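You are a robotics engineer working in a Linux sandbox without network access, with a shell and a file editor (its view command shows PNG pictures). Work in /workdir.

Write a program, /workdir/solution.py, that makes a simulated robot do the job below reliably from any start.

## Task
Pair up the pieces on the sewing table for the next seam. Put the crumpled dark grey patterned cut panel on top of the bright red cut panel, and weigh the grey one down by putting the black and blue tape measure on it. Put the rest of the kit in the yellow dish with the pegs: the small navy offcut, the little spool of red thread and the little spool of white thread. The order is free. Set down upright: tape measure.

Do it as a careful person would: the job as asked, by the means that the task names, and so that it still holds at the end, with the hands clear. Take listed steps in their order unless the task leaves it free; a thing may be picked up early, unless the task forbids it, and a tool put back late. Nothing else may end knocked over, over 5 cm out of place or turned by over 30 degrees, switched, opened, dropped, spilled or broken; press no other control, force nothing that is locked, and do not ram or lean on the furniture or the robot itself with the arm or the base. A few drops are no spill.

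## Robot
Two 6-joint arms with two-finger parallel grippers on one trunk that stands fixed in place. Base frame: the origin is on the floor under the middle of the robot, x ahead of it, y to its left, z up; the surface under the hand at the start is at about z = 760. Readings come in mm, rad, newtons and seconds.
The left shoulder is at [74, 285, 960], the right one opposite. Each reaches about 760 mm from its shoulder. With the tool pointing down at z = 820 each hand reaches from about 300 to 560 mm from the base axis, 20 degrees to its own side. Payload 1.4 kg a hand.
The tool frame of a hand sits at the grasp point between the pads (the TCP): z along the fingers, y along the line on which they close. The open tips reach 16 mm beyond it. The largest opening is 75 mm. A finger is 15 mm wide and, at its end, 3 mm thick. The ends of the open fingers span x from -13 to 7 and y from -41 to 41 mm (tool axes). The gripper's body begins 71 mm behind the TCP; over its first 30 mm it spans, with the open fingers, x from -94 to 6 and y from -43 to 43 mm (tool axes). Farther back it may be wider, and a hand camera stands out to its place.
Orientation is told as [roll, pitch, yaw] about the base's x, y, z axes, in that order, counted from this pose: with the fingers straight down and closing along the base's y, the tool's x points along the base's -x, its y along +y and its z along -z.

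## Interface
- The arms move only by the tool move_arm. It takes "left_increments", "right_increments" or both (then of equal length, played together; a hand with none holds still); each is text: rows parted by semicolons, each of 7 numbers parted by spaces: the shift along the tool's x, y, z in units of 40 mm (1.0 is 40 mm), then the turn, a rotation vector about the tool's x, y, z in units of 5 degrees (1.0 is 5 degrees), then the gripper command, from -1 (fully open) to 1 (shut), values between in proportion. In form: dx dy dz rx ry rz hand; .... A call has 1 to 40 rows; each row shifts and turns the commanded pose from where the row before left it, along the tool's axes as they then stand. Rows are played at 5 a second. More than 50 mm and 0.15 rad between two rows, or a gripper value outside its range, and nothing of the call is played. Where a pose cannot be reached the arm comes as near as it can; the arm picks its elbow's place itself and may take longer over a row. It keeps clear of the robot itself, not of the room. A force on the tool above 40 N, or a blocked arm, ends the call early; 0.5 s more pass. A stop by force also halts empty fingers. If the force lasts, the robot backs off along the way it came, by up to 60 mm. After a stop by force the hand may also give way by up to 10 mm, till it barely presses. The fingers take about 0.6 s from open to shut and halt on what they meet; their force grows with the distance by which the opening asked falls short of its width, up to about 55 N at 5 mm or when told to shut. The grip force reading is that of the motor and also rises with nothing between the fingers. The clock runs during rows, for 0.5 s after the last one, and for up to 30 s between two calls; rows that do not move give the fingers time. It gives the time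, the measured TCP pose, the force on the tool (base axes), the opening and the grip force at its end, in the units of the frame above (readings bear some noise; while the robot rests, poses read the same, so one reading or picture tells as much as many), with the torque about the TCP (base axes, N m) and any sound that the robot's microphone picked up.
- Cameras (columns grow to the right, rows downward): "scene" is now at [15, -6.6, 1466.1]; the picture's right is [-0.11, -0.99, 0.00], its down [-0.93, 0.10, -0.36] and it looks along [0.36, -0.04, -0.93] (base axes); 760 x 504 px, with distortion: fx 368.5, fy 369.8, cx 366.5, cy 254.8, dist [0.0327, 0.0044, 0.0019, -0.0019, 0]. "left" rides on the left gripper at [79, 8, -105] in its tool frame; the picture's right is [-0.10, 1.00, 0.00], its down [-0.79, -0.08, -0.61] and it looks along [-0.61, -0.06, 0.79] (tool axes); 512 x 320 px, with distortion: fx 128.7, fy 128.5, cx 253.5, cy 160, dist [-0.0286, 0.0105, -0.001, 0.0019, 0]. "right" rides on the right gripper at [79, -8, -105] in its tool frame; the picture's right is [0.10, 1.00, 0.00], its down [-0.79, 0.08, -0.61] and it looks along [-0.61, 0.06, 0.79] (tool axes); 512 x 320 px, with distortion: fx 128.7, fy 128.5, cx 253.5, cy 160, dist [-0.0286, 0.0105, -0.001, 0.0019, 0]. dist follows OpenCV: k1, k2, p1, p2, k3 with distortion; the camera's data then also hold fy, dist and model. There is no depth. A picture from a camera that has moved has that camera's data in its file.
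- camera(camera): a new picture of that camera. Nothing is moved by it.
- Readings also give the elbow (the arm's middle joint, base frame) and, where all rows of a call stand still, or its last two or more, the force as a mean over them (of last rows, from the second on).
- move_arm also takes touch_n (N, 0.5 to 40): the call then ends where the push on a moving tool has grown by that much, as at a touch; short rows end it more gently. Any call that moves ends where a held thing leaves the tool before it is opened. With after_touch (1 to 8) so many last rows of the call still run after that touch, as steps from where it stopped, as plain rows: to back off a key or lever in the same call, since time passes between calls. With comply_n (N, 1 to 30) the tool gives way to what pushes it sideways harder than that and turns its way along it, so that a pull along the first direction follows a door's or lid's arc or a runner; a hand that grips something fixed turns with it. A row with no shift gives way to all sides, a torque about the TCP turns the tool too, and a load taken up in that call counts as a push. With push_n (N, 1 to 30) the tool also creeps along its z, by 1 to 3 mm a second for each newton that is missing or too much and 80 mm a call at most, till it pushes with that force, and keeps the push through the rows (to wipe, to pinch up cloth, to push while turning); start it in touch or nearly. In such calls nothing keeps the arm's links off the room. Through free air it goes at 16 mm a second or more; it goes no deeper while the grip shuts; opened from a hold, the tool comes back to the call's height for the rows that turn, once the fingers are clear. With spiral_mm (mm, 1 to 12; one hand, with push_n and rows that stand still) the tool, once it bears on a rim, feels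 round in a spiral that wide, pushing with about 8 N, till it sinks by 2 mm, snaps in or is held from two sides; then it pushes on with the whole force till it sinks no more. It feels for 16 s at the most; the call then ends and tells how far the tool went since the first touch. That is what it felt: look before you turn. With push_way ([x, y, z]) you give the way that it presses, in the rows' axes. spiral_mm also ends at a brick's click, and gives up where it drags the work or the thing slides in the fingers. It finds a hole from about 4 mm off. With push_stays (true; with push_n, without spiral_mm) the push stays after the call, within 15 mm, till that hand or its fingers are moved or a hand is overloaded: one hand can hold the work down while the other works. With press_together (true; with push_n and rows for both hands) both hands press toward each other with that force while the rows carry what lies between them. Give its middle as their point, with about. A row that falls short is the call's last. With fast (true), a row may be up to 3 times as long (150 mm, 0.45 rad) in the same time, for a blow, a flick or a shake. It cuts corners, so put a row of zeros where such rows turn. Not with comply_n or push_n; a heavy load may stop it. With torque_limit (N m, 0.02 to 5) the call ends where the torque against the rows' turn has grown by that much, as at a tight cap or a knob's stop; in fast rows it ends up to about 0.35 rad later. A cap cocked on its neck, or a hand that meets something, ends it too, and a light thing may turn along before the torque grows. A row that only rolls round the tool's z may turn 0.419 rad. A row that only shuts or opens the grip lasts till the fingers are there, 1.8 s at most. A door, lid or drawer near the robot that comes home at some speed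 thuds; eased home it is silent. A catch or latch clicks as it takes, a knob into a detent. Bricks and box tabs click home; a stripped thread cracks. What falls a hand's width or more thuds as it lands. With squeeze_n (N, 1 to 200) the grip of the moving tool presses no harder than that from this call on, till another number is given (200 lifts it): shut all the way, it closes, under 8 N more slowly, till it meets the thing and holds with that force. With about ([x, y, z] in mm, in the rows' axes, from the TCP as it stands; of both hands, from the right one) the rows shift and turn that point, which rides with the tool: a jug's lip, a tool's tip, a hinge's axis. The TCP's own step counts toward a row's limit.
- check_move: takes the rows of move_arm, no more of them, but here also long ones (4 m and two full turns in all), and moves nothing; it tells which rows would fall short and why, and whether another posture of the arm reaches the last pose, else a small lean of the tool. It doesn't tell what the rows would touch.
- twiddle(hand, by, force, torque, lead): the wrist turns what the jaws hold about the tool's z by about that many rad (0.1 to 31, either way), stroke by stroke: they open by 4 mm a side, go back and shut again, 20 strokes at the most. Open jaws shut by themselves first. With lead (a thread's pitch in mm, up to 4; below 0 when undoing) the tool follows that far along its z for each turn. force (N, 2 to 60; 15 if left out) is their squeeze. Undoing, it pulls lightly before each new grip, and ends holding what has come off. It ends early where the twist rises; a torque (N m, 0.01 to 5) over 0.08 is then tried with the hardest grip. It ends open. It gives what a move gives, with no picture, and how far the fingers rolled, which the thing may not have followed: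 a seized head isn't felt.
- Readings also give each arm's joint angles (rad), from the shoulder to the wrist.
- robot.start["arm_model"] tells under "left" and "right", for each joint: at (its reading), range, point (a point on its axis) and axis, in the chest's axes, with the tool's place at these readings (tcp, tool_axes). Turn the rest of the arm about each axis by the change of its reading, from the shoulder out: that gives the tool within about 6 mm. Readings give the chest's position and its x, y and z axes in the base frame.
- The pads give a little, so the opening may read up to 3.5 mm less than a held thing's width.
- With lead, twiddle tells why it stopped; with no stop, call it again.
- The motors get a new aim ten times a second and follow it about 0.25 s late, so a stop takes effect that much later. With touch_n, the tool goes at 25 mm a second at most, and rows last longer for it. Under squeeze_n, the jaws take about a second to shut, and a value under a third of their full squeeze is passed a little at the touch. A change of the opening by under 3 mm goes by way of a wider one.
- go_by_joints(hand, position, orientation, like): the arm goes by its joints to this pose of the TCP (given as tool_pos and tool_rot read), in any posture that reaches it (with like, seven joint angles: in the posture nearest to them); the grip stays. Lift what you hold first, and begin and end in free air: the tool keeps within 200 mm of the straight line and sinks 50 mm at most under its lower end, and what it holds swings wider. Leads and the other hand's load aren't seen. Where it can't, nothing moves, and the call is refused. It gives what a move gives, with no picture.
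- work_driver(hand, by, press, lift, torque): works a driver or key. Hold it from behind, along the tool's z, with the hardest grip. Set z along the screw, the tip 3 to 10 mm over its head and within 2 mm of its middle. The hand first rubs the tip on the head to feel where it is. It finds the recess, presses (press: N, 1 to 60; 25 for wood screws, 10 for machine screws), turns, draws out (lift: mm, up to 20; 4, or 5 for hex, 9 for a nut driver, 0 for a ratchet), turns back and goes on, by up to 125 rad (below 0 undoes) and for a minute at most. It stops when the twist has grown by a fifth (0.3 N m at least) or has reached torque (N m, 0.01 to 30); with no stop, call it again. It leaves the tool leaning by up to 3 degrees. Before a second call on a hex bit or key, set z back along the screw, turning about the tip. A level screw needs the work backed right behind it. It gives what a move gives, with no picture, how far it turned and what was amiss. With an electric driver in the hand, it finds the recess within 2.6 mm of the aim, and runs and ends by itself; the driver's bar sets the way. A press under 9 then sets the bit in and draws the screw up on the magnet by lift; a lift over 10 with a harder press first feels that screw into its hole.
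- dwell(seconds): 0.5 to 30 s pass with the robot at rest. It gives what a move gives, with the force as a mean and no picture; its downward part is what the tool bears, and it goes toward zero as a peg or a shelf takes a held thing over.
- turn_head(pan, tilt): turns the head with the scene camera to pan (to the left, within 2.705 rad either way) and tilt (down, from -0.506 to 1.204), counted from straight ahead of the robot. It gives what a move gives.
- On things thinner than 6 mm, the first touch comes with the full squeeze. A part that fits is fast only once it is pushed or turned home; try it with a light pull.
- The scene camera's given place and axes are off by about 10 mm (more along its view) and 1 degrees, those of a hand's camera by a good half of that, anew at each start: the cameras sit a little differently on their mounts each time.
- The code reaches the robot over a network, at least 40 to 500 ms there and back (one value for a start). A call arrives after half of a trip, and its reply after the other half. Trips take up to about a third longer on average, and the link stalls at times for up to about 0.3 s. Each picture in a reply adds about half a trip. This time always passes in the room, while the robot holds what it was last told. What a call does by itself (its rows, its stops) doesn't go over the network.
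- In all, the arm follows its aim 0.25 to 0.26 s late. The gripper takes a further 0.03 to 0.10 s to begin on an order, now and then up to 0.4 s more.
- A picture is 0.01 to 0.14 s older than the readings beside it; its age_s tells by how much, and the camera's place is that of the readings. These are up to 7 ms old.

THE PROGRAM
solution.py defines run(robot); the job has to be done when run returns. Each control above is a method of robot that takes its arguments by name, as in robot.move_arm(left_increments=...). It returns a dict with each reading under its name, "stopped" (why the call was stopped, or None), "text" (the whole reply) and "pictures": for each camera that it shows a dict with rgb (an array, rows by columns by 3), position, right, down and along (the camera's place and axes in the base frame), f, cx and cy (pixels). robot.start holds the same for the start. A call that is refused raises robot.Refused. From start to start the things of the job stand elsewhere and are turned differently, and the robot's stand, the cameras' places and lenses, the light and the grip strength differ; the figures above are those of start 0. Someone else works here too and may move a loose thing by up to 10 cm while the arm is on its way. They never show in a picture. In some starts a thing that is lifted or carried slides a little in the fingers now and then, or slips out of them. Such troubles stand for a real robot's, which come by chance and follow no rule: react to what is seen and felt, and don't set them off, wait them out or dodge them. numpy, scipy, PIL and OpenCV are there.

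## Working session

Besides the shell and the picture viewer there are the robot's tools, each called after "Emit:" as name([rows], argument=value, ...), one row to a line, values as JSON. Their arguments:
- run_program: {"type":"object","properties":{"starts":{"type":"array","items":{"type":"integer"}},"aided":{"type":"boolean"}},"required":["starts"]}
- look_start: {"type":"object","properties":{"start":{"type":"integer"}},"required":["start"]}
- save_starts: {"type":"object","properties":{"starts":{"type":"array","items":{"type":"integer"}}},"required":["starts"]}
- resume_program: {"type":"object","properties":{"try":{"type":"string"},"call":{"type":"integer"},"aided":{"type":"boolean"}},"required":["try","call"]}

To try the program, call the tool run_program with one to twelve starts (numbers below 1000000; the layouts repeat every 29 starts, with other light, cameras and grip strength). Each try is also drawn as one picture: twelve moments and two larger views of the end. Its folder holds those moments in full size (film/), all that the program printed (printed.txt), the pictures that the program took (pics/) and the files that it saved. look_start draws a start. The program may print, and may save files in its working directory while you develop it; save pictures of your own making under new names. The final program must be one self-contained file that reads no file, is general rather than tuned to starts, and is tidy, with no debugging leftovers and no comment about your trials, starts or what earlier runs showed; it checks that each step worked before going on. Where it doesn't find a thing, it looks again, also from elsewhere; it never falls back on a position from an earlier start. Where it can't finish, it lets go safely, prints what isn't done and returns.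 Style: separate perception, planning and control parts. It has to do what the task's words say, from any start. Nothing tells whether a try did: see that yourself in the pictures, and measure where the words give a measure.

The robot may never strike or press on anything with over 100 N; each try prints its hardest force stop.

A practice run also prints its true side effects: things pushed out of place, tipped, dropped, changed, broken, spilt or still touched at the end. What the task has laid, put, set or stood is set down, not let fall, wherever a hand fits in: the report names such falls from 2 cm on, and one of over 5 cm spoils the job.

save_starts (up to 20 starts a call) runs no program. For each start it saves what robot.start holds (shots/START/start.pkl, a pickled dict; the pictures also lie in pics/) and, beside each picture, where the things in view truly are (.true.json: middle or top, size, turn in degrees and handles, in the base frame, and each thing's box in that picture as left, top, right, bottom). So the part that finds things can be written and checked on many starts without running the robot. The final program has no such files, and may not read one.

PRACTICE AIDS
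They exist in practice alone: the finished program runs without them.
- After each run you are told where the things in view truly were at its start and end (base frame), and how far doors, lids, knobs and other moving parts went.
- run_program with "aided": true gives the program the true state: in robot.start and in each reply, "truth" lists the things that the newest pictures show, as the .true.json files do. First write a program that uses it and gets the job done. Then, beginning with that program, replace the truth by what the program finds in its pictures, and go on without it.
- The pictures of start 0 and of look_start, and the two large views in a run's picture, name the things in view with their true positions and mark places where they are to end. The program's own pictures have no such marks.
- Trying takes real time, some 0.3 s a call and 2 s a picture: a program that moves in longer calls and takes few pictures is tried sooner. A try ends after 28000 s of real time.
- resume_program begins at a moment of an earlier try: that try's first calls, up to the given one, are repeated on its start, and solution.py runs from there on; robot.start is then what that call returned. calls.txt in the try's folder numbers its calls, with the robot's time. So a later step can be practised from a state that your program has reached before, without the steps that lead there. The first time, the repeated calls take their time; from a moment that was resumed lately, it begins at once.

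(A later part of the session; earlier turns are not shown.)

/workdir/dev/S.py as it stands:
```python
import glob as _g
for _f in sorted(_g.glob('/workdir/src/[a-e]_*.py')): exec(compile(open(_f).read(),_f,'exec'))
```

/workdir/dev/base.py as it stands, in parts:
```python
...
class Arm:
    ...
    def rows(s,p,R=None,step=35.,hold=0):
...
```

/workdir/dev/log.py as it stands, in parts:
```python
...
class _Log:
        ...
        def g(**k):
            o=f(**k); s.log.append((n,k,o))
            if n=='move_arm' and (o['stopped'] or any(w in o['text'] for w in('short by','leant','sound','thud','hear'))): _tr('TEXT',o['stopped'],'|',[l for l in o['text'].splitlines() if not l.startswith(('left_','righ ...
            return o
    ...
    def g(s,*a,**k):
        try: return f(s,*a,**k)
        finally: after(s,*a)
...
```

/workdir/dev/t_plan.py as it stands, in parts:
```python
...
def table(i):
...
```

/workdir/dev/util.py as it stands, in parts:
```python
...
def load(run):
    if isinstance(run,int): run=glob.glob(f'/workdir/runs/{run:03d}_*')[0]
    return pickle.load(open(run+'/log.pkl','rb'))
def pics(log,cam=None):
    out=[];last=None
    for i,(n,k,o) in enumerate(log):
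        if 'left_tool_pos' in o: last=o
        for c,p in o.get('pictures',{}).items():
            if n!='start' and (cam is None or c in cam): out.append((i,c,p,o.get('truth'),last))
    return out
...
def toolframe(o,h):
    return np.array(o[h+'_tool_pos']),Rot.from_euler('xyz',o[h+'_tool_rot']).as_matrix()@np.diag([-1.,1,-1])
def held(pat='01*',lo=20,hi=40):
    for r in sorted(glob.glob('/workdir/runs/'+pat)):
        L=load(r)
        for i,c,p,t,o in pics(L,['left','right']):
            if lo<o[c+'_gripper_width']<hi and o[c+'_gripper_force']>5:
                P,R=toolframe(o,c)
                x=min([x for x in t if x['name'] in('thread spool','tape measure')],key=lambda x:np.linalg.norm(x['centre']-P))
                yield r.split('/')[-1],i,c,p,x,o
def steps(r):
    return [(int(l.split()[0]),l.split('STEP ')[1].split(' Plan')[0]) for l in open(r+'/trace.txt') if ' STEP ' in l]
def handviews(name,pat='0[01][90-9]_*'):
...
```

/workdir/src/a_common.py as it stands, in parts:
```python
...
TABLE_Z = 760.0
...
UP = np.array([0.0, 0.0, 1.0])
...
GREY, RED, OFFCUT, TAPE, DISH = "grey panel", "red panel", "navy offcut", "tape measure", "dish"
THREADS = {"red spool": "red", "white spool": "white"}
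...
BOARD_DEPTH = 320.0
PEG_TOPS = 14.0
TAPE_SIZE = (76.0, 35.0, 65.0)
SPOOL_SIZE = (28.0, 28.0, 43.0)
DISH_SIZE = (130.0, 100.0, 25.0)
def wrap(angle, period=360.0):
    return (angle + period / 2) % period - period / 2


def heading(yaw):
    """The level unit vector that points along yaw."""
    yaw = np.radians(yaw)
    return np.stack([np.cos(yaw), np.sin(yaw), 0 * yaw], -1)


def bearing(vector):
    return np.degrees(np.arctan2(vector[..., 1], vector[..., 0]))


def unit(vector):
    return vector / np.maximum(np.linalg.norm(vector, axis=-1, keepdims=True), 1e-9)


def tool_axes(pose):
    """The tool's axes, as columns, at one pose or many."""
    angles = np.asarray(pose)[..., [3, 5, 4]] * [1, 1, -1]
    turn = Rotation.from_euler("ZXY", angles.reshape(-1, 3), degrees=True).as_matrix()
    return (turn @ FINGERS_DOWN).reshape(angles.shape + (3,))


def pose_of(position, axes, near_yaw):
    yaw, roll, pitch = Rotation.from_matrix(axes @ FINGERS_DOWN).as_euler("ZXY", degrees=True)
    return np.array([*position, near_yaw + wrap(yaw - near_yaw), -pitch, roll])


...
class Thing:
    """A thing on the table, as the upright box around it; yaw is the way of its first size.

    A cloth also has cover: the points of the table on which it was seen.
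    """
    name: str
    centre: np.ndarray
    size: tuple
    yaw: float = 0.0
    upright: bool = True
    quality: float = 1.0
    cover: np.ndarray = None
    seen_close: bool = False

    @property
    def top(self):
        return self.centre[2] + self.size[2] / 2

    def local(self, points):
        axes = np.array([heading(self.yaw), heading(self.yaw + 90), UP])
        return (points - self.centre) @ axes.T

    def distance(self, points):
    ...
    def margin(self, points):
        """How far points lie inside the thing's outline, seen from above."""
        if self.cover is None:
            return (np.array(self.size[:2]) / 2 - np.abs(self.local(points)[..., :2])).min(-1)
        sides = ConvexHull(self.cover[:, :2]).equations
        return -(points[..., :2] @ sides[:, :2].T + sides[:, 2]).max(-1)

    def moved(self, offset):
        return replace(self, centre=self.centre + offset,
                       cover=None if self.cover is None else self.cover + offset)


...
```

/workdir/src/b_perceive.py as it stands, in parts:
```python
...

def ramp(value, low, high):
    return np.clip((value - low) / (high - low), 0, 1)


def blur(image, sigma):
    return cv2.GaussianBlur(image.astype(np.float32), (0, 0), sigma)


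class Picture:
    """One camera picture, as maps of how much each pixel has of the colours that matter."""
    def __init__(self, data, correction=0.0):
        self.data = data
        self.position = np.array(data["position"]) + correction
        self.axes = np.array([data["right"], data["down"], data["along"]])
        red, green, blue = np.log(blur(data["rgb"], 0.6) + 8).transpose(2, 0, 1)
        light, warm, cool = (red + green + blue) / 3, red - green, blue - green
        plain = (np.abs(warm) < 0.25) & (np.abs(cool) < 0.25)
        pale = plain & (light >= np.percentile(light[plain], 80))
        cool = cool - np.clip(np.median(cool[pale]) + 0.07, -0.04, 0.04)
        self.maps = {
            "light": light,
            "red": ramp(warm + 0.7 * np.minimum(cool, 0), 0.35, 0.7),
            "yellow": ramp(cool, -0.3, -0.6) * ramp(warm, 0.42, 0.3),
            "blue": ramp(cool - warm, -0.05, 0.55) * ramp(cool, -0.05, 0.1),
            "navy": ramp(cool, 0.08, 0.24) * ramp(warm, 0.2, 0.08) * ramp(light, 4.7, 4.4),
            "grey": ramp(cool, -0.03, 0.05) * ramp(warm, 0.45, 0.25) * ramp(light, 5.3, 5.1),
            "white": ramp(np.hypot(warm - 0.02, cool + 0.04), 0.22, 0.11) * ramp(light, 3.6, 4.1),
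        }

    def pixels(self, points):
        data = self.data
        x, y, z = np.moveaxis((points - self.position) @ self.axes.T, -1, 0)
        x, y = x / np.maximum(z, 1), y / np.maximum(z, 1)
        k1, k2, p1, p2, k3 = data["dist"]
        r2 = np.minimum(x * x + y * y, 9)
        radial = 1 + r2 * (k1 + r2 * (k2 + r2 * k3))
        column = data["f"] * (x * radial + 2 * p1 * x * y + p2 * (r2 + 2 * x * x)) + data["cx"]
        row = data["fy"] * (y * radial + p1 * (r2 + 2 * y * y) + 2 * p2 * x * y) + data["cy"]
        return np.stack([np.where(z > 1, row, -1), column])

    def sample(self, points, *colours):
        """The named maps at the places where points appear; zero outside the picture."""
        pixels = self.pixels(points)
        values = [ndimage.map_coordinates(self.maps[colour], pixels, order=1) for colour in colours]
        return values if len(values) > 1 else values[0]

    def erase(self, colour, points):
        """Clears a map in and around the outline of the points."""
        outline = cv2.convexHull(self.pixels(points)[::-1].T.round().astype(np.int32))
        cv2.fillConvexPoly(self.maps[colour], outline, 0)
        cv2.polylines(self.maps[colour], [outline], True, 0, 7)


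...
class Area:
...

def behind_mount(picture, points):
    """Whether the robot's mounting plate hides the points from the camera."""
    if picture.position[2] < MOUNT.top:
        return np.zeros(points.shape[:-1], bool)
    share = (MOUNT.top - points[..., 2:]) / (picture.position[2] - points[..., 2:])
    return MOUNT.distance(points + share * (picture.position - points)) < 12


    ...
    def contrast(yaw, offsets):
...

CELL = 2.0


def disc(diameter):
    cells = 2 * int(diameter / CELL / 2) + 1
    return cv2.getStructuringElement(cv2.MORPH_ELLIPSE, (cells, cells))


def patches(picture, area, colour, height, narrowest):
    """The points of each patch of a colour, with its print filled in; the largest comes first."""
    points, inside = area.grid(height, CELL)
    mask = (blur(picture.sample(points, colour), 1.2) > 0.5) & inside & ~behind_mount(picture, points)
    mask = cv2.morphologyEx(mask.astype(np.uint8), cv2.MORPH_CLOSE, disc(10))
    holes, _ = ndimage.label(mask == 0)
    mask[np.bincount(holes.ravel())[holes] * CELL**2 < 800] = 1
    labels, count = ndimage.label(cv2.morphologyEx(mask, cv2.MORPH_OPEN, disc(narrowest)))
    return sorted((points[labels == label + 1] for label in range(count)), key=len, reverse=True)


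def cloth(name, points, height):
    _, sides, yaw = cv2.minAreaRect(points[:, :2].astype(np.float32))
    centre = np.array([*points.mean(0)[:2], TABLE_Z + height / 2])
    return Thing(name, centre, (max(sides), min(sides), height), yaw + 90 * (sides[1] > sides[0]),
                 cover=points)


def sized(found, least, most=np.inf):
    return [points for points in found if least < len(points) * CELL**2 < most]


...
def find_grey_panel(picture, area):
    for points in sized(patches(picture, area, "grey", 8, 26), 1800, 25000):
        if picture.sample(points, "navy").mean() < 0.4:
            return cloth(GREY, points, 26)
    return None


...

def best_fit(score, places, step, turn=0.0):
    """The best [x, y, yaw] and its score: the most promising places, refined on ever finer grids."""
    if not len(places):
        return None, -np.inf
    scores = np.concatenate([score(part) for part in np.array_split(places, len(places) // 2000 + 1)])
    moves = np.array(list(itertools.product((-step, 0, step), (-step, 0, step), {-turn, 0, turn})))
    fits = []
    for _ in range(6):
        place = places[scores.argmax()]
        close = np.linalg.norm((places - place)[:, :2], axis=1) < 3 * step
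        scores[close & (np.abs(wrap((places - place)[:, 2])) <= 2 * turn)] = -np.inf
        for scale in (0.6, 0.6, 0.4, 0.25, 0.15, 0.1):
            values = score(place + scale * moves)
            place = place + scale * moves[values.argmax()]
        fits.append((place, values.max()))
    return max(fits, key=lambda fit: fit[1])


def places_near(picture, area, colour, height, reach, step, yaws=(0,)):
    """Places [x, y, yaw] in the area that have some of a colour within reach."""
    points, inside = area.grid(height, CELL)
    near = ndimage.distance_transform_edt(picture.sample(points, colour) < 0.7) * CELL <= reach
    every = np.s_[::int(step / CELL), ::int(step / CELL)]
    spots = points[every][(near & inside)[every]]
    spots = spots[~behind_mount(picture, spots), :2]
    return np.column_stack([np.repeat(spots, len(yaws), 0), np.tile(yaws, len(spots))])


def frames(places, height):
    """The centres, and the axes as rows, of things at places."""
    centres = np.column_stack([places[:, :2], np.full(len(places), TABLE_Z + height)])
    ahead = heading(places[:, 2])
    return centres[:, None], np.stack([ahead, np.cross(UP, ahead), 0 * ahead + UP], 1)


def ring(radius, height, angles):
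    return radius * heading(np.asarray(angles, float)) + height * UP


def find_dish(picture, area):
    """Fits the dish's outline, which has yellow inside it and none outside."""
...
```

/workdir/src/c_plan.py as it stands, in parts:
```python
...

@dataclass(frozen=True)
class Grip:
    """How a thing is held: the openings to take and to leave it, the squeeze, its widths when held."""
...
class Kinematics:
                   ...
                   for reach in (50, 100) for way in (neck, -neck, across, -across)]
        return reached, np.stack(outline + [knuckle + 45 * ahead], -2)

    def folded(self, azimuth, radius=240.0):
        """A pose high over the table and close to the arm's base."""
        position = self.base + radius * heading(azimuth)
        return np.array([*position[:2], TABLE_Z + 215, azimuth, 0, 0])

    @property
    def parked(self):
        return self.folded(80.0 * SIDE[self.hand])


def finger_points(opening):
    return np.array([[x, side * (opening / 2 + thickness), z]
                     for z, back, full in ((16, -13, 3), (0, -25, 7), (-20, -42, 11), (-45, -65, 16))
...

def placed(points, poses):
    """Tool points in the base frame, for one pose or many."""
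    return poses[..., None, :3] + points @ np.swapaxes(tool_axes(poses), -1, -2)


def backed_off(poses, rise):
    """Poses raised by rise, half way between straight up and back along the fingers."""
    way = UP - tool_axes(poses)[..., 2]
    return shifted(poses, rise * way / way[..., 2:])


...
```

View /workdir/view/a.png

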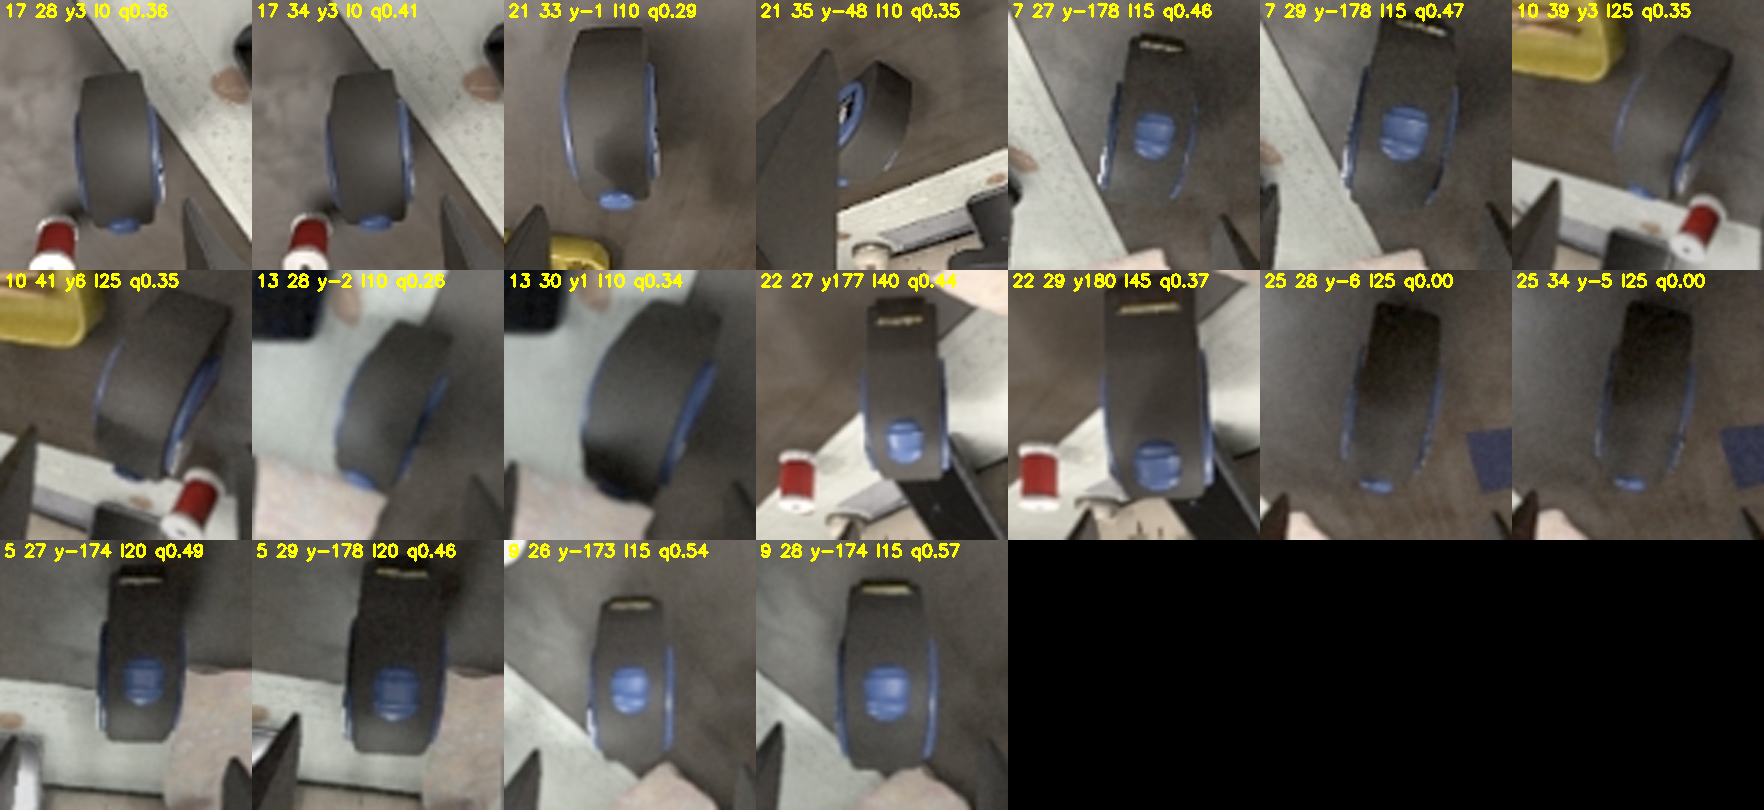

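```bash
cd /workdir && python - <<'E'
from dev.util import *
import re
for r in sorted(glob.glob('runs/01[01]*')):
    L=load(r);st=steps(r);rows=[]
    for l in open(r+'/trace.txt'):
        m=re.match(r'(\d+)\s+([lr]) (.*)',l)
        if m: rows.append((int(m[1]),m[2],[float(x) for x in re.findall(r'-?\d+\.?\d*',m[3])]))
    for k in range(1,len(rows)):
        a,b=rows[k-1][2][-1],rows[k][2][-1]
        if 20<a<34 and b>a+8 and rows[k][1]==rows[k-1][1]:
            nm=[s for s in st if s[0]<rows[k][0]][-1][1];h={'l':'left','r':'right'}[rows[k][1]];out=[]
            j=k-1
            while np.linalg.norm(np.subtract(rows[j-1][2][:2],rows[k][2][:2]))<30: j-=1
            for i,_,v in rows[j:k+1]:
                o=L[i][2];x=min([x for x in o['truth'] if x['name'] in('thread spool','tape measure')],key=lambda x:np.linalg.norm(np.subtract(x['centre'],o[h+'_tool_pos'])))
                out.append('%d%+d/%d'%(v[2]-700,round(v[8]),x['centre'][2]-700))
            print(r[9:],nm[0],'l%d'%rows[k][2][4],' '.join(out),'xy',np.round(rows[k-1][2][6:8]))
E
```

```text
start17 t l5 140-3/141 132+0/136 122+1/127 118+1/123 114+0/118 110+0/114 106-1/110 102+0/107 98+1/103 94+1/99 90+2/97 86+6/97 80+11/96 80+14/97 xy [ 2. -3.]
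start17 r l35 141+3/137 133+3/129 110+1/104 109+4/104 107+3/102 103+7/102 103+7/96 xy [ 1. -2.]
start17 w l30 141-9/126 133-1/127 110+2/106 108+3/106 104+3/101 100+5/100 96+6/98 92+8/96 88+12/96 88+10/87 xy [4. 4.]
start21 t l-5 140+1/143 132+1/135 122+1/125 118+1/121 114+0/116 110+1/113 106+1/109 102+0/104 98+1/102 94+1/97 90+4/97 84+9/96 84+11/97 xy [2. 0.]
start21 t l-20 140-5/138 132-2/133 122-2/123 124-5/122 127-7/123 123-4/122 117-2/118 117+0/96 xy [1. 4.]
start7 t l15 140-1/136 132-1/127 122-5/113 127-6/118 123-5/115 119-2/113 115-1/110 111+0/108 107+1/105 103+3/102 99+6/101 93+7/97 93+5/97 xy [-2.  2.]
start7 r l20 141-3/133 133+1/129 110+1/106 106+1/102 102+2/99 98+3/96 94+6/96 94+1/96 xy [ 6. -1.]
start7 w l10 141-4/135 133+0/131 110+2/111 108+3/110 104+2/105 100+1/100 96+2/97 92+5/96 92+4/96 xy [ 3. -3.]
start10 t l25 140-2/133 132-4/123 122-8/109 130-8/116 126-6/114 122-4/113 116-4/107 116-3/97 xy [-3. -4.]
start10 r l30 141-3/132 133-2/125 110+3/107 107+3/105 103+5/102 99+3/97 95+6/96 95+5/96 xy [5. 1.]
start10 w l30 141+6/142 133+4/132 110+4/109 106+6/107 105+5/105 101+5/100 97+5/97 93+8/96 93+8/96 xy [ 5. -0.]
start13 t l10 140-4/141 132-1/135 122-2/124 118+0/122 114-1/118 110+1/115 106+0/111 102+0/106 98+1/103 94+3/102 90+2/96 86+5/96 80+10/96 80+8/96 xy [-1. -1.]
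start13 r l10 141+0/137 133+1/129 110+4/110 106+4/105 102+4/102 98+4/97 94+6/95 90+10/95 90+4/95 xy [3. 1.]
start13 w l15 141-3/135 133+2/132 110+3/109 108+2/107 104+3/104 100+4/100 96+4/96 92+7/96 92+3/97 xy [1. 0.]
start22 t l45 140-7/140 132-7/131 122-11/118 132-9/129 131-8/129 127-6/127 123-7/122 119-7/118 115-7/114 111-6/111 107-5/108 103-4/104 99-3/102 95-3/98 91-1/96 87+3/96 81+9/96 81+5/96 xy [ 5. -2.]
start22 r l30 141+3/140 133+2/131 110+2/108 106+2/105 102+2/100 98+2/97 94+5/96 90+8/96 90+3/96 xy [6. 3.]
start22 w l10 141-2/134 133+0/128 110+3/108 108+3/105 104+2/101 100+2/97 96+5/96 96+3/96 xy [1. 0.]
start25 r l15 141+1/136 133+5/133 110+5/111 105+5/105 101+5/102 97+4/97 93+7/96 93+6/96 xy [ 1. -0.]
start25 w l10 141+0/138 133+4/135 110+4/112 106+4/106 107+2/105 103+3/103 99+5/101 95+5/97 91+8/96 91+8/96 xy [-1. -2.]
start5 t l20 140-1/131 132-3/122 122-8/107 129-6/115 125-7/111 121-3/111 115-2/105 115-3/96 xy [-3. -4.]
start5 r l20 141-3/132 133+1/129 110+3/107 108+2/104 104+2/101 100+2/96 96+4/95 96+4/96 xy [3. 0.]
start5 w l15 141-3/136 133+0/130 110+4/112 106+4/107 102+4/103 98+3/98 94+4/96 90+7/95 90+4/96 xy [3. 2.]
start9 t l15 140-1/102 132+1/96 122+10/96 113+20/96 103+29/97 99+34/97 93+40/97 93+3/95 xy [15.  4.]
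start9 r l15 141-3/134 133+4/133 110+4/111 106+3/106 102+4/103 98+4/99 94+5/96 90+8/95 90+9/96 xy [5. 1.]
start9 w l25 141-4/133 133-3/126 110+5/110 106+4/105 102+4/102 98+4/98 94+6/96 90+9/96 90+7/96 xy [ 4. -2.]
```

```bash
cd /workdir && git init -q 2>/dev/null; mkdir -p old && cp -r src old/src_011 && python - <<'E'
import re
def sub(path,a,b):
    s=open(path).read();assert s.count(a)==1,(s.count(a),a);open(path,'w').write(s.replace(a,b))
def between(path,a,b,new):
    s=open(path).read();i=s.index(a);j=s.index(b,i) if b else len(s);open(path,'w').write(s[:i]+new+s[j:])
open('dev/ed.py','w').write('''def sub(path,a,b):
    s=open(path).read();assert s.count(a)==1,(s.count(a),a);open(path,'w').write(s.replace(a,b))
def between(path,a,b,new):
    s=open(path).read();i=s.index(a);j=s.index(b,i) if b else len(s);open(path,'w').write(s[:i]+new+s[j:])
A,B,C,D,E=['/workdir/src/'+n+'.py' for n in('a_common','b_perceive','c_plan','d_control','e_job')]
''')
A,B,C,D,E=['/workdir/src/'+n+'.py' for n in('a_common','b_perceive','c_plan','d_control','e_job')]
sub(A,'''    A cloth also has cover: the points of the table on which it was seen.
''','''    It rests on something floor above the table. A cloth also has cover: the points of the table on
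    which it was seen. A tape measure that lies on its side has its foot to the left of yaw.
''')
sub(A,'''    quality: float = 1.0
''','''    floor: float = 0.0
    quality: float = 1.0
''')
sub(A,'''    def local(self, points):
        axes = np.array([heading(self.yaw), heading(self.yaw + 90), UP])
        return (points - self.centre) @ axes.T
''','''    @property
    def corners(self):
        return self.centre + lattice(1, 1, 1) * self.size / 2 @ level_axes(self.yaw)

    def local(self, points):
        return (points - self.centre) @ level_axes(self.yaw).T
''')
sub(A,'''def bearing(vector):''','''def level_axes(yaw):
    """The ways ahead, to the left and up, as rows."""
    ahead = heading(yaw)
    return np.stack([ahead, np.cross(UP, ahead), 0 * ahead + UP], -2)


def lattice(*counts):
    """All whole-numbered points up to so many steps from zero along each axis."""
    return np.array(list(itertools.product(*(range(-count, count + 1) for count in counts))), float)


def ring(radius, height, angles):
    return radius * heading(np.asarray(angles, float)) + height * UP


def bearing(vector):''')
sub(A,'''@dataclass
class Thing:''','''def placed(points, poses):
    """Tool points in the base frame, for one pose or many."""
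    return poses[..., None, :3] + points @ np.swapaxes(tool_axes(poses), -1, -2)


@dataclass
class Thing:''')
between(C,'def placed(','def backed_off','')

sub(B,'''        red, green, blue = np.log(blur(data["rgb"], 0.6) + 8).transpose(2, 0, 1)
''','''        self.channels = blur(data["rgb"], 0.6).transpose(2, 0, 1)
        red, green, blue = np.log(self.channels + 8)
''')
sub(B,'''            "light": light,
''','''            "light": light,
            "hidden": np.zeros(light.shape, np.float32),
''')
between(B,'    def erase(self','def behind_mount','''    def contrast(self, points, across):
        """How plainly edges run through the points."""
        sides = self.pixels(np.array([points + across, points - across]))
        steps = [np.subtract(*ndimage.map_coordinates(channel, sides, order=1)) for channel in self.channels]
        return np.sqrt(np.linalg.norm(steps, axis=0)).mean(-1)

    def paint(self, colour, points, value):
        """Sets a map in and around the outline of the points."""
        outline = cv2.convexHull(self.pixels(points)[::-1].T.round().astype(np.int32))
        self.maps[colour] = np.ascontiguousarray(self.maps[colour])
        cv2.fillConvexPoly(self.maps[colour], outline, value)
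        cv2.polylines(self.maps[colour], [outline], True, value, 5)


@dataclass
class Area:
    """A round part of the table to search, cut down to some depths behind the seam and off one thing."""
    centre: np.ndarray
    radius: float
    seam: Seam = None
    depths: tuple = (-BOARD_DEPTH, 50.0)
    off: Thing = None

    def grid(self, height):
        """A square of points at a height over the table, and which of them belong to the area."""
        steps = np.arange(-self.radius, self.radius + CELL, CELL)
        x, y = np.meshgrid(steps, steps, indexing="ij")
        points = np.stack([x + self.centre[0], y + self.centre[1], 0 * x + TABLE_Z + height], -1)
        inside = np.hypot(x, y) <= self.radius
        if self.seam:
            depth = self.seam.depth(points)
            inside &= (depth > self.depths[0]) & (depth < self.depths[1])
        if self.off:
            inside[inside] = self.off.margin(points[inside]) < -8
        return points, inside


def best_shift(score, steps, counts):
    """The shift with the best score: on a grid of so many steps each way, then on ever finer ones."""
    best, moves = np.zeros(len(counts)), lattice(*counts)
    for scale in (1, 0.6, 0.6, 0.3, 0.3, 0.15):
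        shifts = best + scale * moves @ steps
        best, moves = shifts[score(shifts).argmax()], lattice(*np.minimum(counts, 1))
    return best


FINGER_EDGES = np.array([[(11.3, 38.1, 3.9), (11.3, 46.8, -28.1)], [(11.3, 46.8, -28.1), (11.3, 57.7, -53.1)],
                         [(11.3, 36.3, -8.1), (11.3, 38.8, -53.1)], [(-15.4, 37.5, -3.1), (-32.5, 37.5, -30.1)]])


def camera_shift(views):
    """How far a hand's camera sits from its given place, in tool axes.

    views are pictures of the fully open fingers, each with the hand's pose.
    """
    edges = np.concatenate([FINGER_EDGES, FINGER_EDGES * [1, -1, 1]])
    points = np.linspace(edges[:, 0], edges[:, 1], 10).reshape(-1, 3)

    def score(shifts):
        return sum(picture.contrast(placed(points - shifts[:, None], pose), 1.4 * tool_axes(pose)[:, 1])
                   for picture, pose in views)

    picture, pose = views[0]
    return best_shift(score, np.diag([1.4, 1.4, 2.6]) @ picture.axes @ tool_axes(pose), (9, 9, 9))


''')
sub(B,'''CELL = 2.0


def disc''','''
def disc''')
sub(B,'''

def ramp(value''','''
CELL = 2.0    # the spacing of the points at which the table is searched


def ramp(value''')
between(B,'def patches(','def cloth(','''def patches(picture, area, colour, height, narrowest):
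    """The points of each patch of a colour, with its print filled in; the largest comes first.

    A patch may go on behind what is marked as hidden.
    """
    points, inside = area.grid(height)
    seen, hidden = picture.sample(points, colour, "hidden")
    mask = (blur(np.maximum(seen, hidden), 1.2) > 0.5) & inside & ~behind_mount(picture, points)
    mask = cv2.morphologyEx(mask.astype(np.uint8), cv2.MORPH_CLOSE, disc(10))
    holes, _ = ndimage.label(mask == 0)
    mask[np.bincount(holes.ravel())[holes] * CELL**2 < 800] = 1
    labels, count = ndimage.label(cv2.morphologyEx(mask, cv2.MORPH_OPEN, disc(narrowest)))
    labels[hidden > 0.5] = 0
    return sorted((points[labels == label + 1] for label in range(count)), key=len, reverse=True)


''')
between(B,'def best_fit(',None,'''def best_fit(score, places, step, turn=0.0):
    """The best [x, y, yaw] and its score: the most promising places, refined."""
    if not len(places):
        return None, -np.inf
    scores = np.concatenate([score(part) for part in np.array_split(places, len(places) // 2000 + 1)])
    fits = []
    for _ in range(6):
        place = places[scores.argmax()]
        close = np.linalg.norm((places - place)[:, :2], axis=1) < 3 * step
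        scores[close & (np.abs(wrap((places - place)[:, 2])) <= 2 * turn)] = -np.inf
        fits.append(place + best_shift(lambda shifts: score(place + shifts),
                                       0.6 * np.diag([step, step, turn]), (1, 1, int(turn > 0))))
    scores = score(np.array(fits))
    return fits[scores.argmax()], scores.max()


def places_near(picture, area, colour, height, reach, step, yaws=(0,)):
    """Places [x, y, yaw] in the area that have some of a colour within reach."""
    points, inside = area.grid(height)
    near = ndimage.distance_transform_edt(picture.sample(points, colour) < 0.65) * CELL <= reach
    every = np.s_[::int(step / CELL), ::int(step / CELL)]
    spots = points[every][(near & inside)[every]]
    spots = spots[~behind_mount(picture, spots), :2]
    return np.column_stack([np.repeat(spots, len(yaws), 0), np.tile(yaws, len(spots))])


def frames(places, height):
    """The centres, and the axes as rows, of things at places."""
    centres = np.column_stack([places[:, :2], np.full(len(places), TABLE_Z + height)])
    return centres[:, None], level_axes(places[:, 2])


DISH_TAPER = 6.0     # how far the foot of the dish's wall stands inside its rim
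DISH_CORNER = 18.0


def find_dish(picture, area):
    """Fits the dish's outline, which has yellow inside it and none outside."""
    length, width, height = DISH_SIZE
    steps = np.linspace(-0.36, 0.36, 8)
    half = np.array([(length * s, width / 2, 0, 0, 1, 0) for s in steps]
                    + [(length / 2, width * s, 0, 1, 0, 0) for s in steps])
    rim, outward = np.split(np.concatenate([half, -half]), 2, axis=1)

    def score(places):
        centres, axes = frames(places, height)
        points, normals = centres + rim @ axes, outward @ axes
        wall_shows = ((height * normals - DISH_TAPER * UP) * (picture.position - points)).sum(-1) > 0
        points = points - wall_shows[..., None] * 0.85 * (DISH_TAPER * normals + height * UP)
        return sum(sign * picture.sample(points + gap * normals, "yellow").mean(-1)
                   for gap, sign in ((-6, 1), (-1, 1), (4, -1), (9, -1))) / 2

    places = places_near(picture, area, "yellow", height, 40, 10, range(0, 180, 15))
    place, quality = best_fit(score, places, 10, 15)
    if quality < 0.35:
        return None
    return Thing(DISH, np.array([*place[:2], TABLE_Z + height / 2]), DISH_SIZE, place[2], quality=quality)


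def spool_likeness(picture, thread, centres, axes, crowded):
    """How much it looks as if a spool of that thread lay along each axis through each centre.

    Where it is crowded, a part of the spool may be hidden.
    """
    end = SPOOL_SIZE[2] / 2
    view = unit(picture.position - centres)
    facing = (axes * view).sum(-1)
    axes, facing = np.where(facing[:, None] < 0, -axes, axes), np.abs(facing)
    side = unit(np.cross(axes, view))
    turned = np.stack([np.cross(side, axes), side, axes], 1)

    def seen(points, *colours):
        return picture.sample(centres[:, None] + points @ turned, *colours)

    def outline(margin):
        radius, arc = SPOOL_SIZE[0] / 2 + margin, np.linspace(-75, 75, 6)
        caps = ring(radius, -end - margin * heading(arc)[:, :1], arc)
        flanks = ring(radius - 1, np.linspace(-15, 15, 6)[:, None], [90])
        return np.concatenate([caps, -caps, flanks, -flanks])

    step, red, yellow = np.subtract(*[seen(outline(gap), "light", "red", "yellow") for gap in (-2.5, 3)])
    edges = np.tanh(np.maximum(step, -0.6 * step) / 0.4 + 2 * np.maximum(red - yellow, 0))
    edges = edges.reshape(-1, 4, 6).mean(-1)
    cap_light, cap = seen(ring(9, end, range(0, 360, 45)), "light", "white")
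    hole = np.tanh((cap_light.min(-1) - seen(ring(0, end, [0]), "light")[:, 0]) / 0.15)
    cap_shows = ramp(facing, 0.15, 0.4)
    red, white = seen(np.concatenate([ring(12.7, z, (-40, 0, 40)) for z in (-13, -4, 6)]), "red", "white")
    wound = np.sort(red if thread == "red" else white * (1 - red))[:, 4 * crowded:].mean(-1)
    if thread == "red":
        wound = np.minimum(wound * (1.2 + 3 * ramp(facing, 0.9, 0.97)), 1)
    else:
        wound = wound * ramp(red[:, 6:].mean(-1), 0.7, 0.2)
    weakest = edges[:, 1] if crowded else edges[:, [0, 2, 3]].min(-1)
    shape = 0.6 * edges.mean(-1) + 0.4 * weakest + 0.15 * hole * cap_shows
    apart = 1 - seen(outline(7), "red").mean(-1)
    return shape * wound * apart * (1 - cap_shows * (1 - cap.mean(-1)))


def find_spool(picture, area, name, floor=0.0, stood=True):
    """Finds a spool on something floor above the table; in doubt it stands or lies as it did before."""
    thread = THREADS[name]
    diameter, _, length = SPOOL_SIZE
    found = []
    for upright, size in ((True, SPOOL_SIZE), (False, (length, diameter, diameter))):
        height = floor + size[2] / 2

        def score(places):
            centres, axes = frames(places, height)
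            return spool_likeness(picture, thread, centres[:, 0], axes[:, 2 if upright else 0], floor > 5)

        yaws, turn = ((0,), 0) if upright else (range(0, 180, 30), 30)
        place, quality = best_fit(score, places_near(picture, area, thread, height, 16, 4, yaws), 4, turn)
        quality -= 0.1 * (upright != stood)
        if quality > 0.42:
            centre = np.array([*place[:2], TABLE_Z + height])
            found.append(Thing(name, centre, size, place[2], upright, floor, quality))
    return max(found, key=lambda spool: spool.quality, default=None)


def tape_skin():
    """Points on the tape measure, from its hub; their normals, scaled by area; which are blue."""
    skin = []
    for side in (-1, 1):
        for x, z in itertools.product(np.arange(-20, 21, 5), repeat=2):
            covered = abs(x) < 11 if side > 0 else (abs(x) < 19 and abs(z) < 12)
            if np.hypot(x, z) < 23:
                skin.append([x, 17.3 * side, z, 0, 25 * side, 0, not covered])
        for x, z, _ in heading(np.arange(0, 360, 15)):
            skin.append([25.5 * x, 16.5 * side, 25.5 * z, 18 * x, 16 * side, 18 * z, True])
            skin.append([30.5 * x, 15 * side, 30.5 * z, 0, 30 * side, 0, False])
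    for angle, y in itertools.product(np.arange(-40, 221, 7.5), np.arange(-10, 11, 4)):
        x, z, _ = heading(angle)
        button = np.hypot((angle - 53) / 18, y / 8.5) < 1
        radius = 34.5 if button else 32.5
        skin.append([radius * x, y, radius * z, 17 * x, 0, 17 * z, button])
    skin = np.array(skin, float)
    return skin[:, :3], skin[:, 3:6], skin[:, 6] > 0


TAPE_SKIN = tape_skin()


def tape_likeness(picture, centres, axes):
    """How well the blue side plates and button on the black case fit at each centre, with these axes."""
    points, normals, is_blue = TAPE_SKIN
    view = unit(picture.position - centres)
    shown = np.maximum((view @ axes.transpose(0, 2, 1))[:, 0] @ normals.T, 0)
    met = np.mean(picture.sample(centres + points[is_blue] @ axes, "blue", "near blue", "near blue"), 0)
    blue, light = picture.sample(centres + points[~is_blue] @ axes, "blue", "light")
    wrong = (shown[:, ~is_blue] * np.maximum(blue, 0.5 * ramp(light, 4.6, 5.0))).sum(-1)
    side = unit(np.cross(view, UP))
    around = centres + ring(44, 0, range(0, 360, 20)) @ np.concatenate([side, np.cross(side, view), view], 1)
    apart = ramp((picture.sample(around, "blue") > 0.6).mean(-1), 0.5, 0.1)
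    return apart * (shown[:, is_blue] * met).sum(-1) / (shown[:, is_blue].sum(-1) + wrong + 30)


def find_tape(picture, area, stood=True):
    """Finds the tape measure; in doubt it stands or lies as it did before."""
    for offcut in sized(patches(picture, replace(area, radius=area.radius + 110), "navy", 3, 18), 1600):
        if picture.sample(offcut, "navy").mean() > 0.78:
            for colour in ("blue", "near blue"):
                picture.paint(colour, offcut, 0)
    length, thickness, tall = TAPE_SIZE
    found = []
    for roll in (0, 90, -90):
        size = TAPE_SIZE if roll == 0 else (length, tall, thickness)
        tipped = Rotation.from_euler("x", roll, degrees=True).as_matrix().T

        def score(places):
            centres, axes = frames(places, size[2] / 2)
            return tape_likeness(picture, centres, tipped @ axes)

        places = places_near(picture, area, "near blue", size[2] / 2 + 16, 22, 6, range(0, 360, 20))
        place, quality = best_fit(score, places, 6, 20)
        quality -= 0.06 * ((roll == 0) != stood)
        if quality > 0.28:
            centre = np.array([*place[:2], TABLE_Z + size[2] / 2])
            found.append(Thing(TAPE, centre, size, place[2] + 180 * (roll < 0), roll == 0, quality=quality))
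    return max(found, key=lambda tape: tape.quality, default=None)


def find_held_tape(picture, pose):
    """The hub of an upright tape measure between the fingers, or None."""
    ahead = heading(pose[3])
    fits = []
    for yaw in (pose[3], pose[3] + 180):
        def hubs(places):
            return pose[:3] + places[:, :1] * ahead + (places[:, 1:2] - 18) * UP

        def score(places):
            pitched = Rotation.from_euler("y", places[:, 2:], degrees=True).as_matrix()
            likeness = tape_likeness(picture, hubs(places)[:, None], pitched @ level_axes(yaw))
            return likeness - (places[:, 2] / 100)**2

        place = best_shift(score, np.diag([3.0, 3.0, 10.0]), (9, 12, 2))[None]
        fits.append((score(place)[0], hubs(place)[0]))
    quality, hub = max(fits, key=lambda fit: fit[0])
    return hub if quality > 0.2 else None


# ---- Distance from apparent size ----


def hull_points(thing):
    """Points on the convex hull of the dish or of a spool."""
    angles = np.arange(7.5, 360, 15)
    if thing.name == DISH:
        corners = np.sign(heading(angles)) * (np.array(DISH_SIZE) / 2 - DISH_CORNER)
        points = np.concatenate([corners + ring(DISH_CORNER, DISH_SIZE[2] / 2, angles),
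                                 corners + ring(DISH_CORNER - DISH_TAPER, -DISH_SIZE[2] / 2, angles)])
    else:
        points = np.concatenate([ring(13.4, end * SPOOL_SIZE[2] / 2, angles) for end in (-1, 1)])
        points = points if thing.upright else points[:, ::-1]
    return thing.centre + points @ level_axes(thing.yaw)


def ranged(picture, thing):
    """The thing, slid along the line of sight till its outline lies on edges in the picture."""
    points = hull_points(thing)
    corners = points[ConvexHull(picture.pixels(points).T).vertices]
    run = np.linalg.norm(corners - np.roll(corners, 1, 0), axis=1).cumsum()
    outline = np.column_stack([np.interp(np.arange(60) * run[-1] / 60, run, values, period=run[-1])
                               for values in corners.T])
    across = unit(np.cross(np.roll(outline, 1, 0) - np.roll(outline, -1, 0), outline - picture.position))
    view = unit(thing.centre - picture.position)
    side = unit(np.cross(view, UP))

    def score(shifts):
        return picture.contrast(outline + shifts[:, None], 1.2 * across) - (shifts[:, 2] / 30)**2

    play = 8 if thing.name == DISH else 4
    return thing.moved(best_shift(score, np.array([side, np.cross(side, view), 4 * view]), (play, play, 7)))


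# ---- The whole table ----


def find(picture, area, name, last=None):
    """Looks for a thing in an area; last is how it was seen before."""
    floor, stood = (last.floor, last.upright) if last else (0.0, True)
    if name in THREADS:
        return find_spool(picture, area, name, floor, stood)
    area = replace(area, off=None)
    if name == TAPE:
        return find_tape(picture, area, stood)
    if name == GREY:
        return find_grey_panel(picture, replace(area, depths=(-BOARD_DEPTH, 200)))
    return {RED: find_red_panel, OFFCUT: find_offcut, DISH: find_dish}[name](picture, area)


def find_close(picture, table, name, point, radius):
    """Looks for a thing round a point, in a picture from a hand."""
    area = Area(point, radius, table.seam, off=table.things.get(RED))
    if name == GREY and TAPE in table.things:
        picture.paint("hidden", table.things[TAPE].corners, 1)
    thing = find(picture, area, name, table.things.get(name))
    if thing and name in (DISH, *THREADS):
        thing = ranged(picture, thing)
    return thing and replace(thing, seen_close=True)


def find_spool_anywhere(picture, board, name, dish, last):
    """A spool in the dish or loose on the board; one that stands where it stood before is likelier."""
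    loose = find_spool(picture, replace(board, off=board.off), name, 0.0, not last or last.upright)
    found = [loose]
    if last and not last.floor:
        found.append(find(picture, Area(last.centre, 30), name, last))
    if dish:
        kept = find_spool(picture, Area(dish.centre, 66), name, PEG_TOPS)
        if kept and dish.margin(kept.centre) > 5:
            found = [kept] + [spool for spool in found if spool and dish.margin(spool.centre) < -2]

    def likelihood(spool):
        unmoved = last is not None and np.linalg.norm(spool.centre - last.centre) < 35
        return spool.quality + 0.15 * unmoved - 0.1 * (spool.floor > 0)

    return max(filter(None, found), key=likelihood, default=None)


def find_all(picture, table):
    """The things that an overview shows. The kit is sought from the red panel on to the right."""
    seam, known = table.seam, table.things
    red = find(picture, Area(seam.normal * seam.offset, 750, seam), RED)
    corner = red.centre if red else seam.normal * seam.offset
    board = Area(corner + 500 * np.cross(seam.normal, UP), 620, seam, off=known.get(RED, red))
    found = {RED: red} | {name: find(picture, board, name, known.get(name)) for name in (DISH, OFFCUT, TAPE)}
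    for name in THREADS:
        found[name] = find_spool_anywhere(picture, board, name, found[DISH], known.get(name))
    if found[TAPE]:
        picture.paint("hidden", found[TAPE].corners, 1)
    found[GREY] = find(picture, Area(corner, 380, seam), GREY)
    return {name: thing for name, thing in found.items() if thing}
''')
sub(B,"replace(board, off=board.off)","board")
E
cat > dev/t2.py <<'E'
# offline checks on logged runs with calibrated mounts
from dev.util import *
import dev.S as S,os,time
_m={}
def pose(o,h): return S.pose_of(*toolframe(o,h),0)
def mount(r,h):
    f='/workdir/view/mounts.pkl'
    if not _m and os.path.exists(f): _m.update(pickle.load(open(f,'rb')))
    if (r,h) not in _m:
        L=load('/workdir/runs/'+r);st=L[0][2];v=[(S.Picture(st['pictures'][h]),pose(st,h))]
        v+=[(S.Picture(p),pose(o,h)) for i,c,p,t,o in pics(L,[h]) if o[h+'_gripper_width']>74][:1]
        _m[r,h]=S.camera_shift(v);pickle.dump(_m,open(f,'wb'))
    return _m[r,h]
def pic(r,c,p,o): return S.Picture(p,toolframe(o,c)[1]@mount(r,c))
def tru(t,n): return [x for x in t or [] if x['name']==n]
if __name__=='__main__':
  if 'tape' in sys.argv:
    for r,i,c,p,t,o in handviews('tape measure'):
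        x=tru(t,'tape measure')
        if not x or o[c+'_gripper_width']<70: continue
        x=x[0];t0=time.time();f=S.find_tape(pic(r,c,p,o),S.Area(np.array(x['centre'])+[7,5,0],135))
        print(r[9:],i,f and '%s y%.0f q%.2f%s'%((f.centre-x['centre'])[:2].round(),S.wrap(f.yaw-x['yaw']),f.quality,'' if f.upright else 'L'),end=' | ')
    print(time.time()-t0)
  if 'dish' in sys.argv:
    for r,i,c,p,x,o in held():
        d=tru(load('runs/'+r)[i][2]['truth'],'peg dish')
        if not d or x['name']!='thread spool': continue
        d=d[0];P=pic(r,c,p,o);f=S.find_dish(P,S.Area(np.array(d['centre']),135));g=S.ranged(P,f);A=S.level_axes(pose(o,c)[3])
        print(r[9:],i,'l%.0f q%.2f'%(pose(o,c)[4],f.quality),(A@(f.centre-d['centre'])).round(),(A@(g.centre-d['centre'])).round(),round(S.wrap(f.yaw-d['yaw'],180)))
  if 'spool' in sys.argv:
    for n in S.THREADS:
      for r,i,c,p,t,o in handviews(n):
        if o[c+'_gripper_width']<50: continue
        ps=pose(o,c);x=min(tru(t,'thread spool'),key=lambda x:np.linalg.norm(x['centre']-ps[:3]));P=pic(r,c,p,o);A=S.level_axes(ps[3])
        f=S.find_spool(P,S.Area(np.array(x['centre']),60),n)
        print(r[9:],i,'l%.0f'%ps[4],f and ('q%.2f%s %.0f %s'%(f.quality,'' if f.upright else 'L',(A@(f.centre-x['centre']))[0],(A@(S.ranged(P,f).centre-x['centre'])).round().astype(int))),end=' | ')
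      print()
E
python -m dev.t2 tape dish spool
```

```text
Traceback (most recent call last):
  File "/workdir/dev/t2.py", line 21, in <module>
    x=x[0];t0=time.time();f=S.find_tape(pic(r,c,p,o),S.Area(np.array(x['centre'])+[7,5,0],135))
                            ~~~~~~~~~~~^^^^^^^^^^^^^^^^^^^^^^^^^^^^^^^^^^^^^^^^^^^^^^^^^^^^^^^^
  File "/workdir/src/b_perceive.py", line 375, in find_tape
    picture.paint(colour, offcut, 0)
    ~~~~~~~~~~~~~^^^^^^^^^^^^^^^^^^^
  File "/workdir/src/b_perceive.py", line 68, in paint
    self.maps[colour] = np.ascontiguousarray(self.maps[colour])
                                             ~~~~~~~~~^^^^^^^^
KeyError: 'near blue'
```

```bash
cd /workdir && python - <<'E'
from dev.ed import *
sub(B,'''        }

    def pixels''','''        }
        self.maps["near blue"] = cv2.dilate(self.maps["blue"], None)

    def pixels''')
E
python -m dev.t2 tape dish spool
```

```text
17 28 [ 1. -7.] y-0 q0.45 | 17 34 [-0. -7.] y-2 q0.50 | 17 40 [ 1. -7.] y-2 q0.47 | 17 46 [ 1. -7.] y-0 q0.48 | 17 52 [ 1. -7.] y-0 q0.48 | 17 58 [ 0. -7.] y-2 q0.45 | 17 60 [-0. -8.] y-2 q0.47 | 21 33 [ 0. -8.] y-5 q0.46 | 21 35 [-6. -8.] y11 q0.41 | 21 37 [ 5. -6.] y-0 q0.46 | 21 39 None | 21 53 [ 1. -8.] y-3 q0.47 | 21 55 [ 5. -8.] y-3 q0.45 | 21 57 None | 21 71 [ 3. -9.] y-3 q0.49 | 21 85 [ 2. -9.] y-3 q0.52 | 21 87 [ 5. -9.] y-3 q0.36 | 21 101 [ 1. -7.] y-3 q0.52 | 21 103 [-0. -6.] y-3 q0.52 | 21 149 [-0.  1.] y-0 q0.51 | 21 151 [-1.  1.] y-2 q0.52 | 7 27 [-9. -1.] y1 q0.52 | 7 29 [-9. -3.] y-2 q0.54 | 10 39 [-2. 13.] y-12 q0.39 | 10 41 [-1.  9.] y-12 q0.38 | 13 28 [-1.  3.] y-7 q0.46 | 13 30 [-3.  0.] y-5 q0.40 | 22 27 [ 5. -3.] y-4 q0.50 | 22 29 [ 6. -8.] y-4 q0.43 | 25 28 None | 25 34 None | 25 40 [-2.  4.] y-0 q0.31 | 25 46 [-2.  4.] y-0 q0.28 | 25 52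 [-2.  4.] y1 q0.31 | 25 58 [-2.  4.] y-0 q0.29 | 5 27 [-5.  1.] y5 q0.55 | 5 29 [-3.  1.] y2 q0.53 | 9 26 [3. 1.] y-1 q0.57 | 9 28 [1. 1.] y0 q0.60 | 1.9918005466461182
17 124 l35 q0.50 [ 4. -8.  0.] [ 0. -3. 10.] -3
17 148 l29 q0.75 [-6. -5.  0.] [-2. -2. -3.] 0
21 219 l49 q0.46 [  7. -10.   0.] [ 4. -6. 11.] -4
7 83 l19 q0.66 [-11.   3.   0.] [-2.  2. -7.] -8
7 108 l9 q0.80 [-3.  6.  0.] [-1.  7. -2.] -5
10 100 l29 q0.50 [ 21. -19.   0.] [ 33. -23.  -7.] 85
10 123 l30 q0.57 [ 4. -1.  0.] [ 3. -1.  8.] 0
13 92 l10 q0.78 [ 1. -3.  0.] [ 6. -1. -1.] -6
13 119 l15 q0.85 [-3.  6.  0.] [-0.  2. -3.] -3
22 88 l30 q0.82 [ 2. -6.  0.] [ 3. -7.  2.] 4
22 114 l10 q0.85 [-3. -6.  0.] [ 1. -5. -0.] 6
25 96 l14 q0.78 [-7.  2.  0.] [-5.  2. -1.] -1
25 117 l9 q0.81 [-5. -1.  0.] [0. 1. 0.] -1
5 78 l19 q0.77 [-9.  1.  0.] [-4.  1. -1.] 1
5 99 l15 q0.85 [-7. -2.  0.] [-7. -3.  0.] 1
9 77 l15 q0.68 [ 2. -2.  0.] [ 5. -3.  8.] 0
9 99 l24 q0.67 [-0. -6.  0.] [-2. -7.  6.] 0
7 64 l25 q0.96 -6 [-4  4 -4] | 7 66 l25 q0.90 -7 [-4  3 -5] | 17 105 l25 q1.10 -6 [-6 -3 -1] | 17 107 l25 q0.83 -25 [  4  -2 -14] | 17 109 l40 q0.73 -9 [ 3 -2 -7] | 17 115 l30 q1.01 6 [3 0 3] | 17 117 l35 q1.04 6 [ 2 -1  3] | 21 205 l40 q1.13 9 [ 0 -5  7] | 21 207 l39 q0.94 17 [ -9 -10   8] | 21 209 l45 q0.93 26 [ 4 -5  7] | 21 211 l50 q0.94 24 [ 0 -3  8] | 7 74 l20 q1.08 -5 [-5  3 -2] | 7 76 l21 q1.00 -6 [-4  3 -3] | 10 84 l-0 q0.56 -13 [-19  -2   2] | 10 90 l30 q0.90 22 [12 10  9] | 10 92 l30 q0.95 17 [ 8 11  9] | 13 83 l10 q0.45 -2 [-7  3  8] | 13 85 l10 q0.60 -2 [-11   3   8] | 22 79 l30 q0.97 4 [ 3 -1 -1] | 22 81 l30 q1.02 3 [ 3 -1  0] | 25 86 l15 q1.03 0 [-3  2  2] | 25 88 l15 q1.06 1 [-3  2  1] | 5 69 l20 q0.94 -3 [-4  1  1] | 5 71 l21 q1.00 -2 [-4  1  0] | 9 68 l16 q1.08 8 [ 3 -1  5] | 9 70 l15 q1.11 7 [ 3 -3  4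] | 
7 87 l10 q1.14 -3 [-7  5  6] | 7 89 l11 q1.14 -2 [-6  6  5] | 17 139 l30 q1.14 -7 [-5  1 -3] | 17 141 l31 q1.13 -8 [-4  1 -4] | 21 243 l25 q0.55 30 [-4  4 16] | 21 245 l40 None | 21 247 l39 None | 21 249 l40 None | 21 251 l40 None | 21 253 l40 None | 21 276 l25 q0.54 28 [-5  4 16] | 21 278 l39 None | 21 280 l40 None | 21 303 l25 q0.56 22 [ 4  3 14] | 21 305 l39 None | 21 307 l40 None | 21 309 l40 None | 21 332 l25 q0.58 28 [-6  4 16] | 21 334 l39 None | 21 336 l39 None | 21 359 l25 q0.56 31 [ 4  3 14] | 21 361 l40 None | 21 363 l40 None | 21 386 l25 q0.56 19 [ 4  3 14] | 7 99 l10 q1.14 -3 [-6  4  4] | 7 101 l10 q1.14 -1 [-5  4  4] | 10 112 l26 q0.74 19 [10 -6 10] | 10 114 l29 q0.75 24 [ 9 -9 13] | 10 116 l31 q0.92 19 [  7 -10  11] | 13 110 l15 q1.12 2 [0 3 5] | 13 112 l16 q1.13 0 [-1  3  3] | 22 105 l10 q1.02 2 [-2 -1  5] | 22 107 l11 q1.02 2 [-2 -1  3] | 25 108 l10 q1.13 0 [-4  3  6] | 25 110 l10 q1.13 1 [-4  2  6] | 5 90 l15 q1.13 -3 [-7  2  5] | 5 92 l15 q1.13 -3 [-5  2  4] | 9 90 l25 q0.81 8 [ 3 -1  7] | 9 92 l25 q0.82 8 [ 2 -1  7] | 
```

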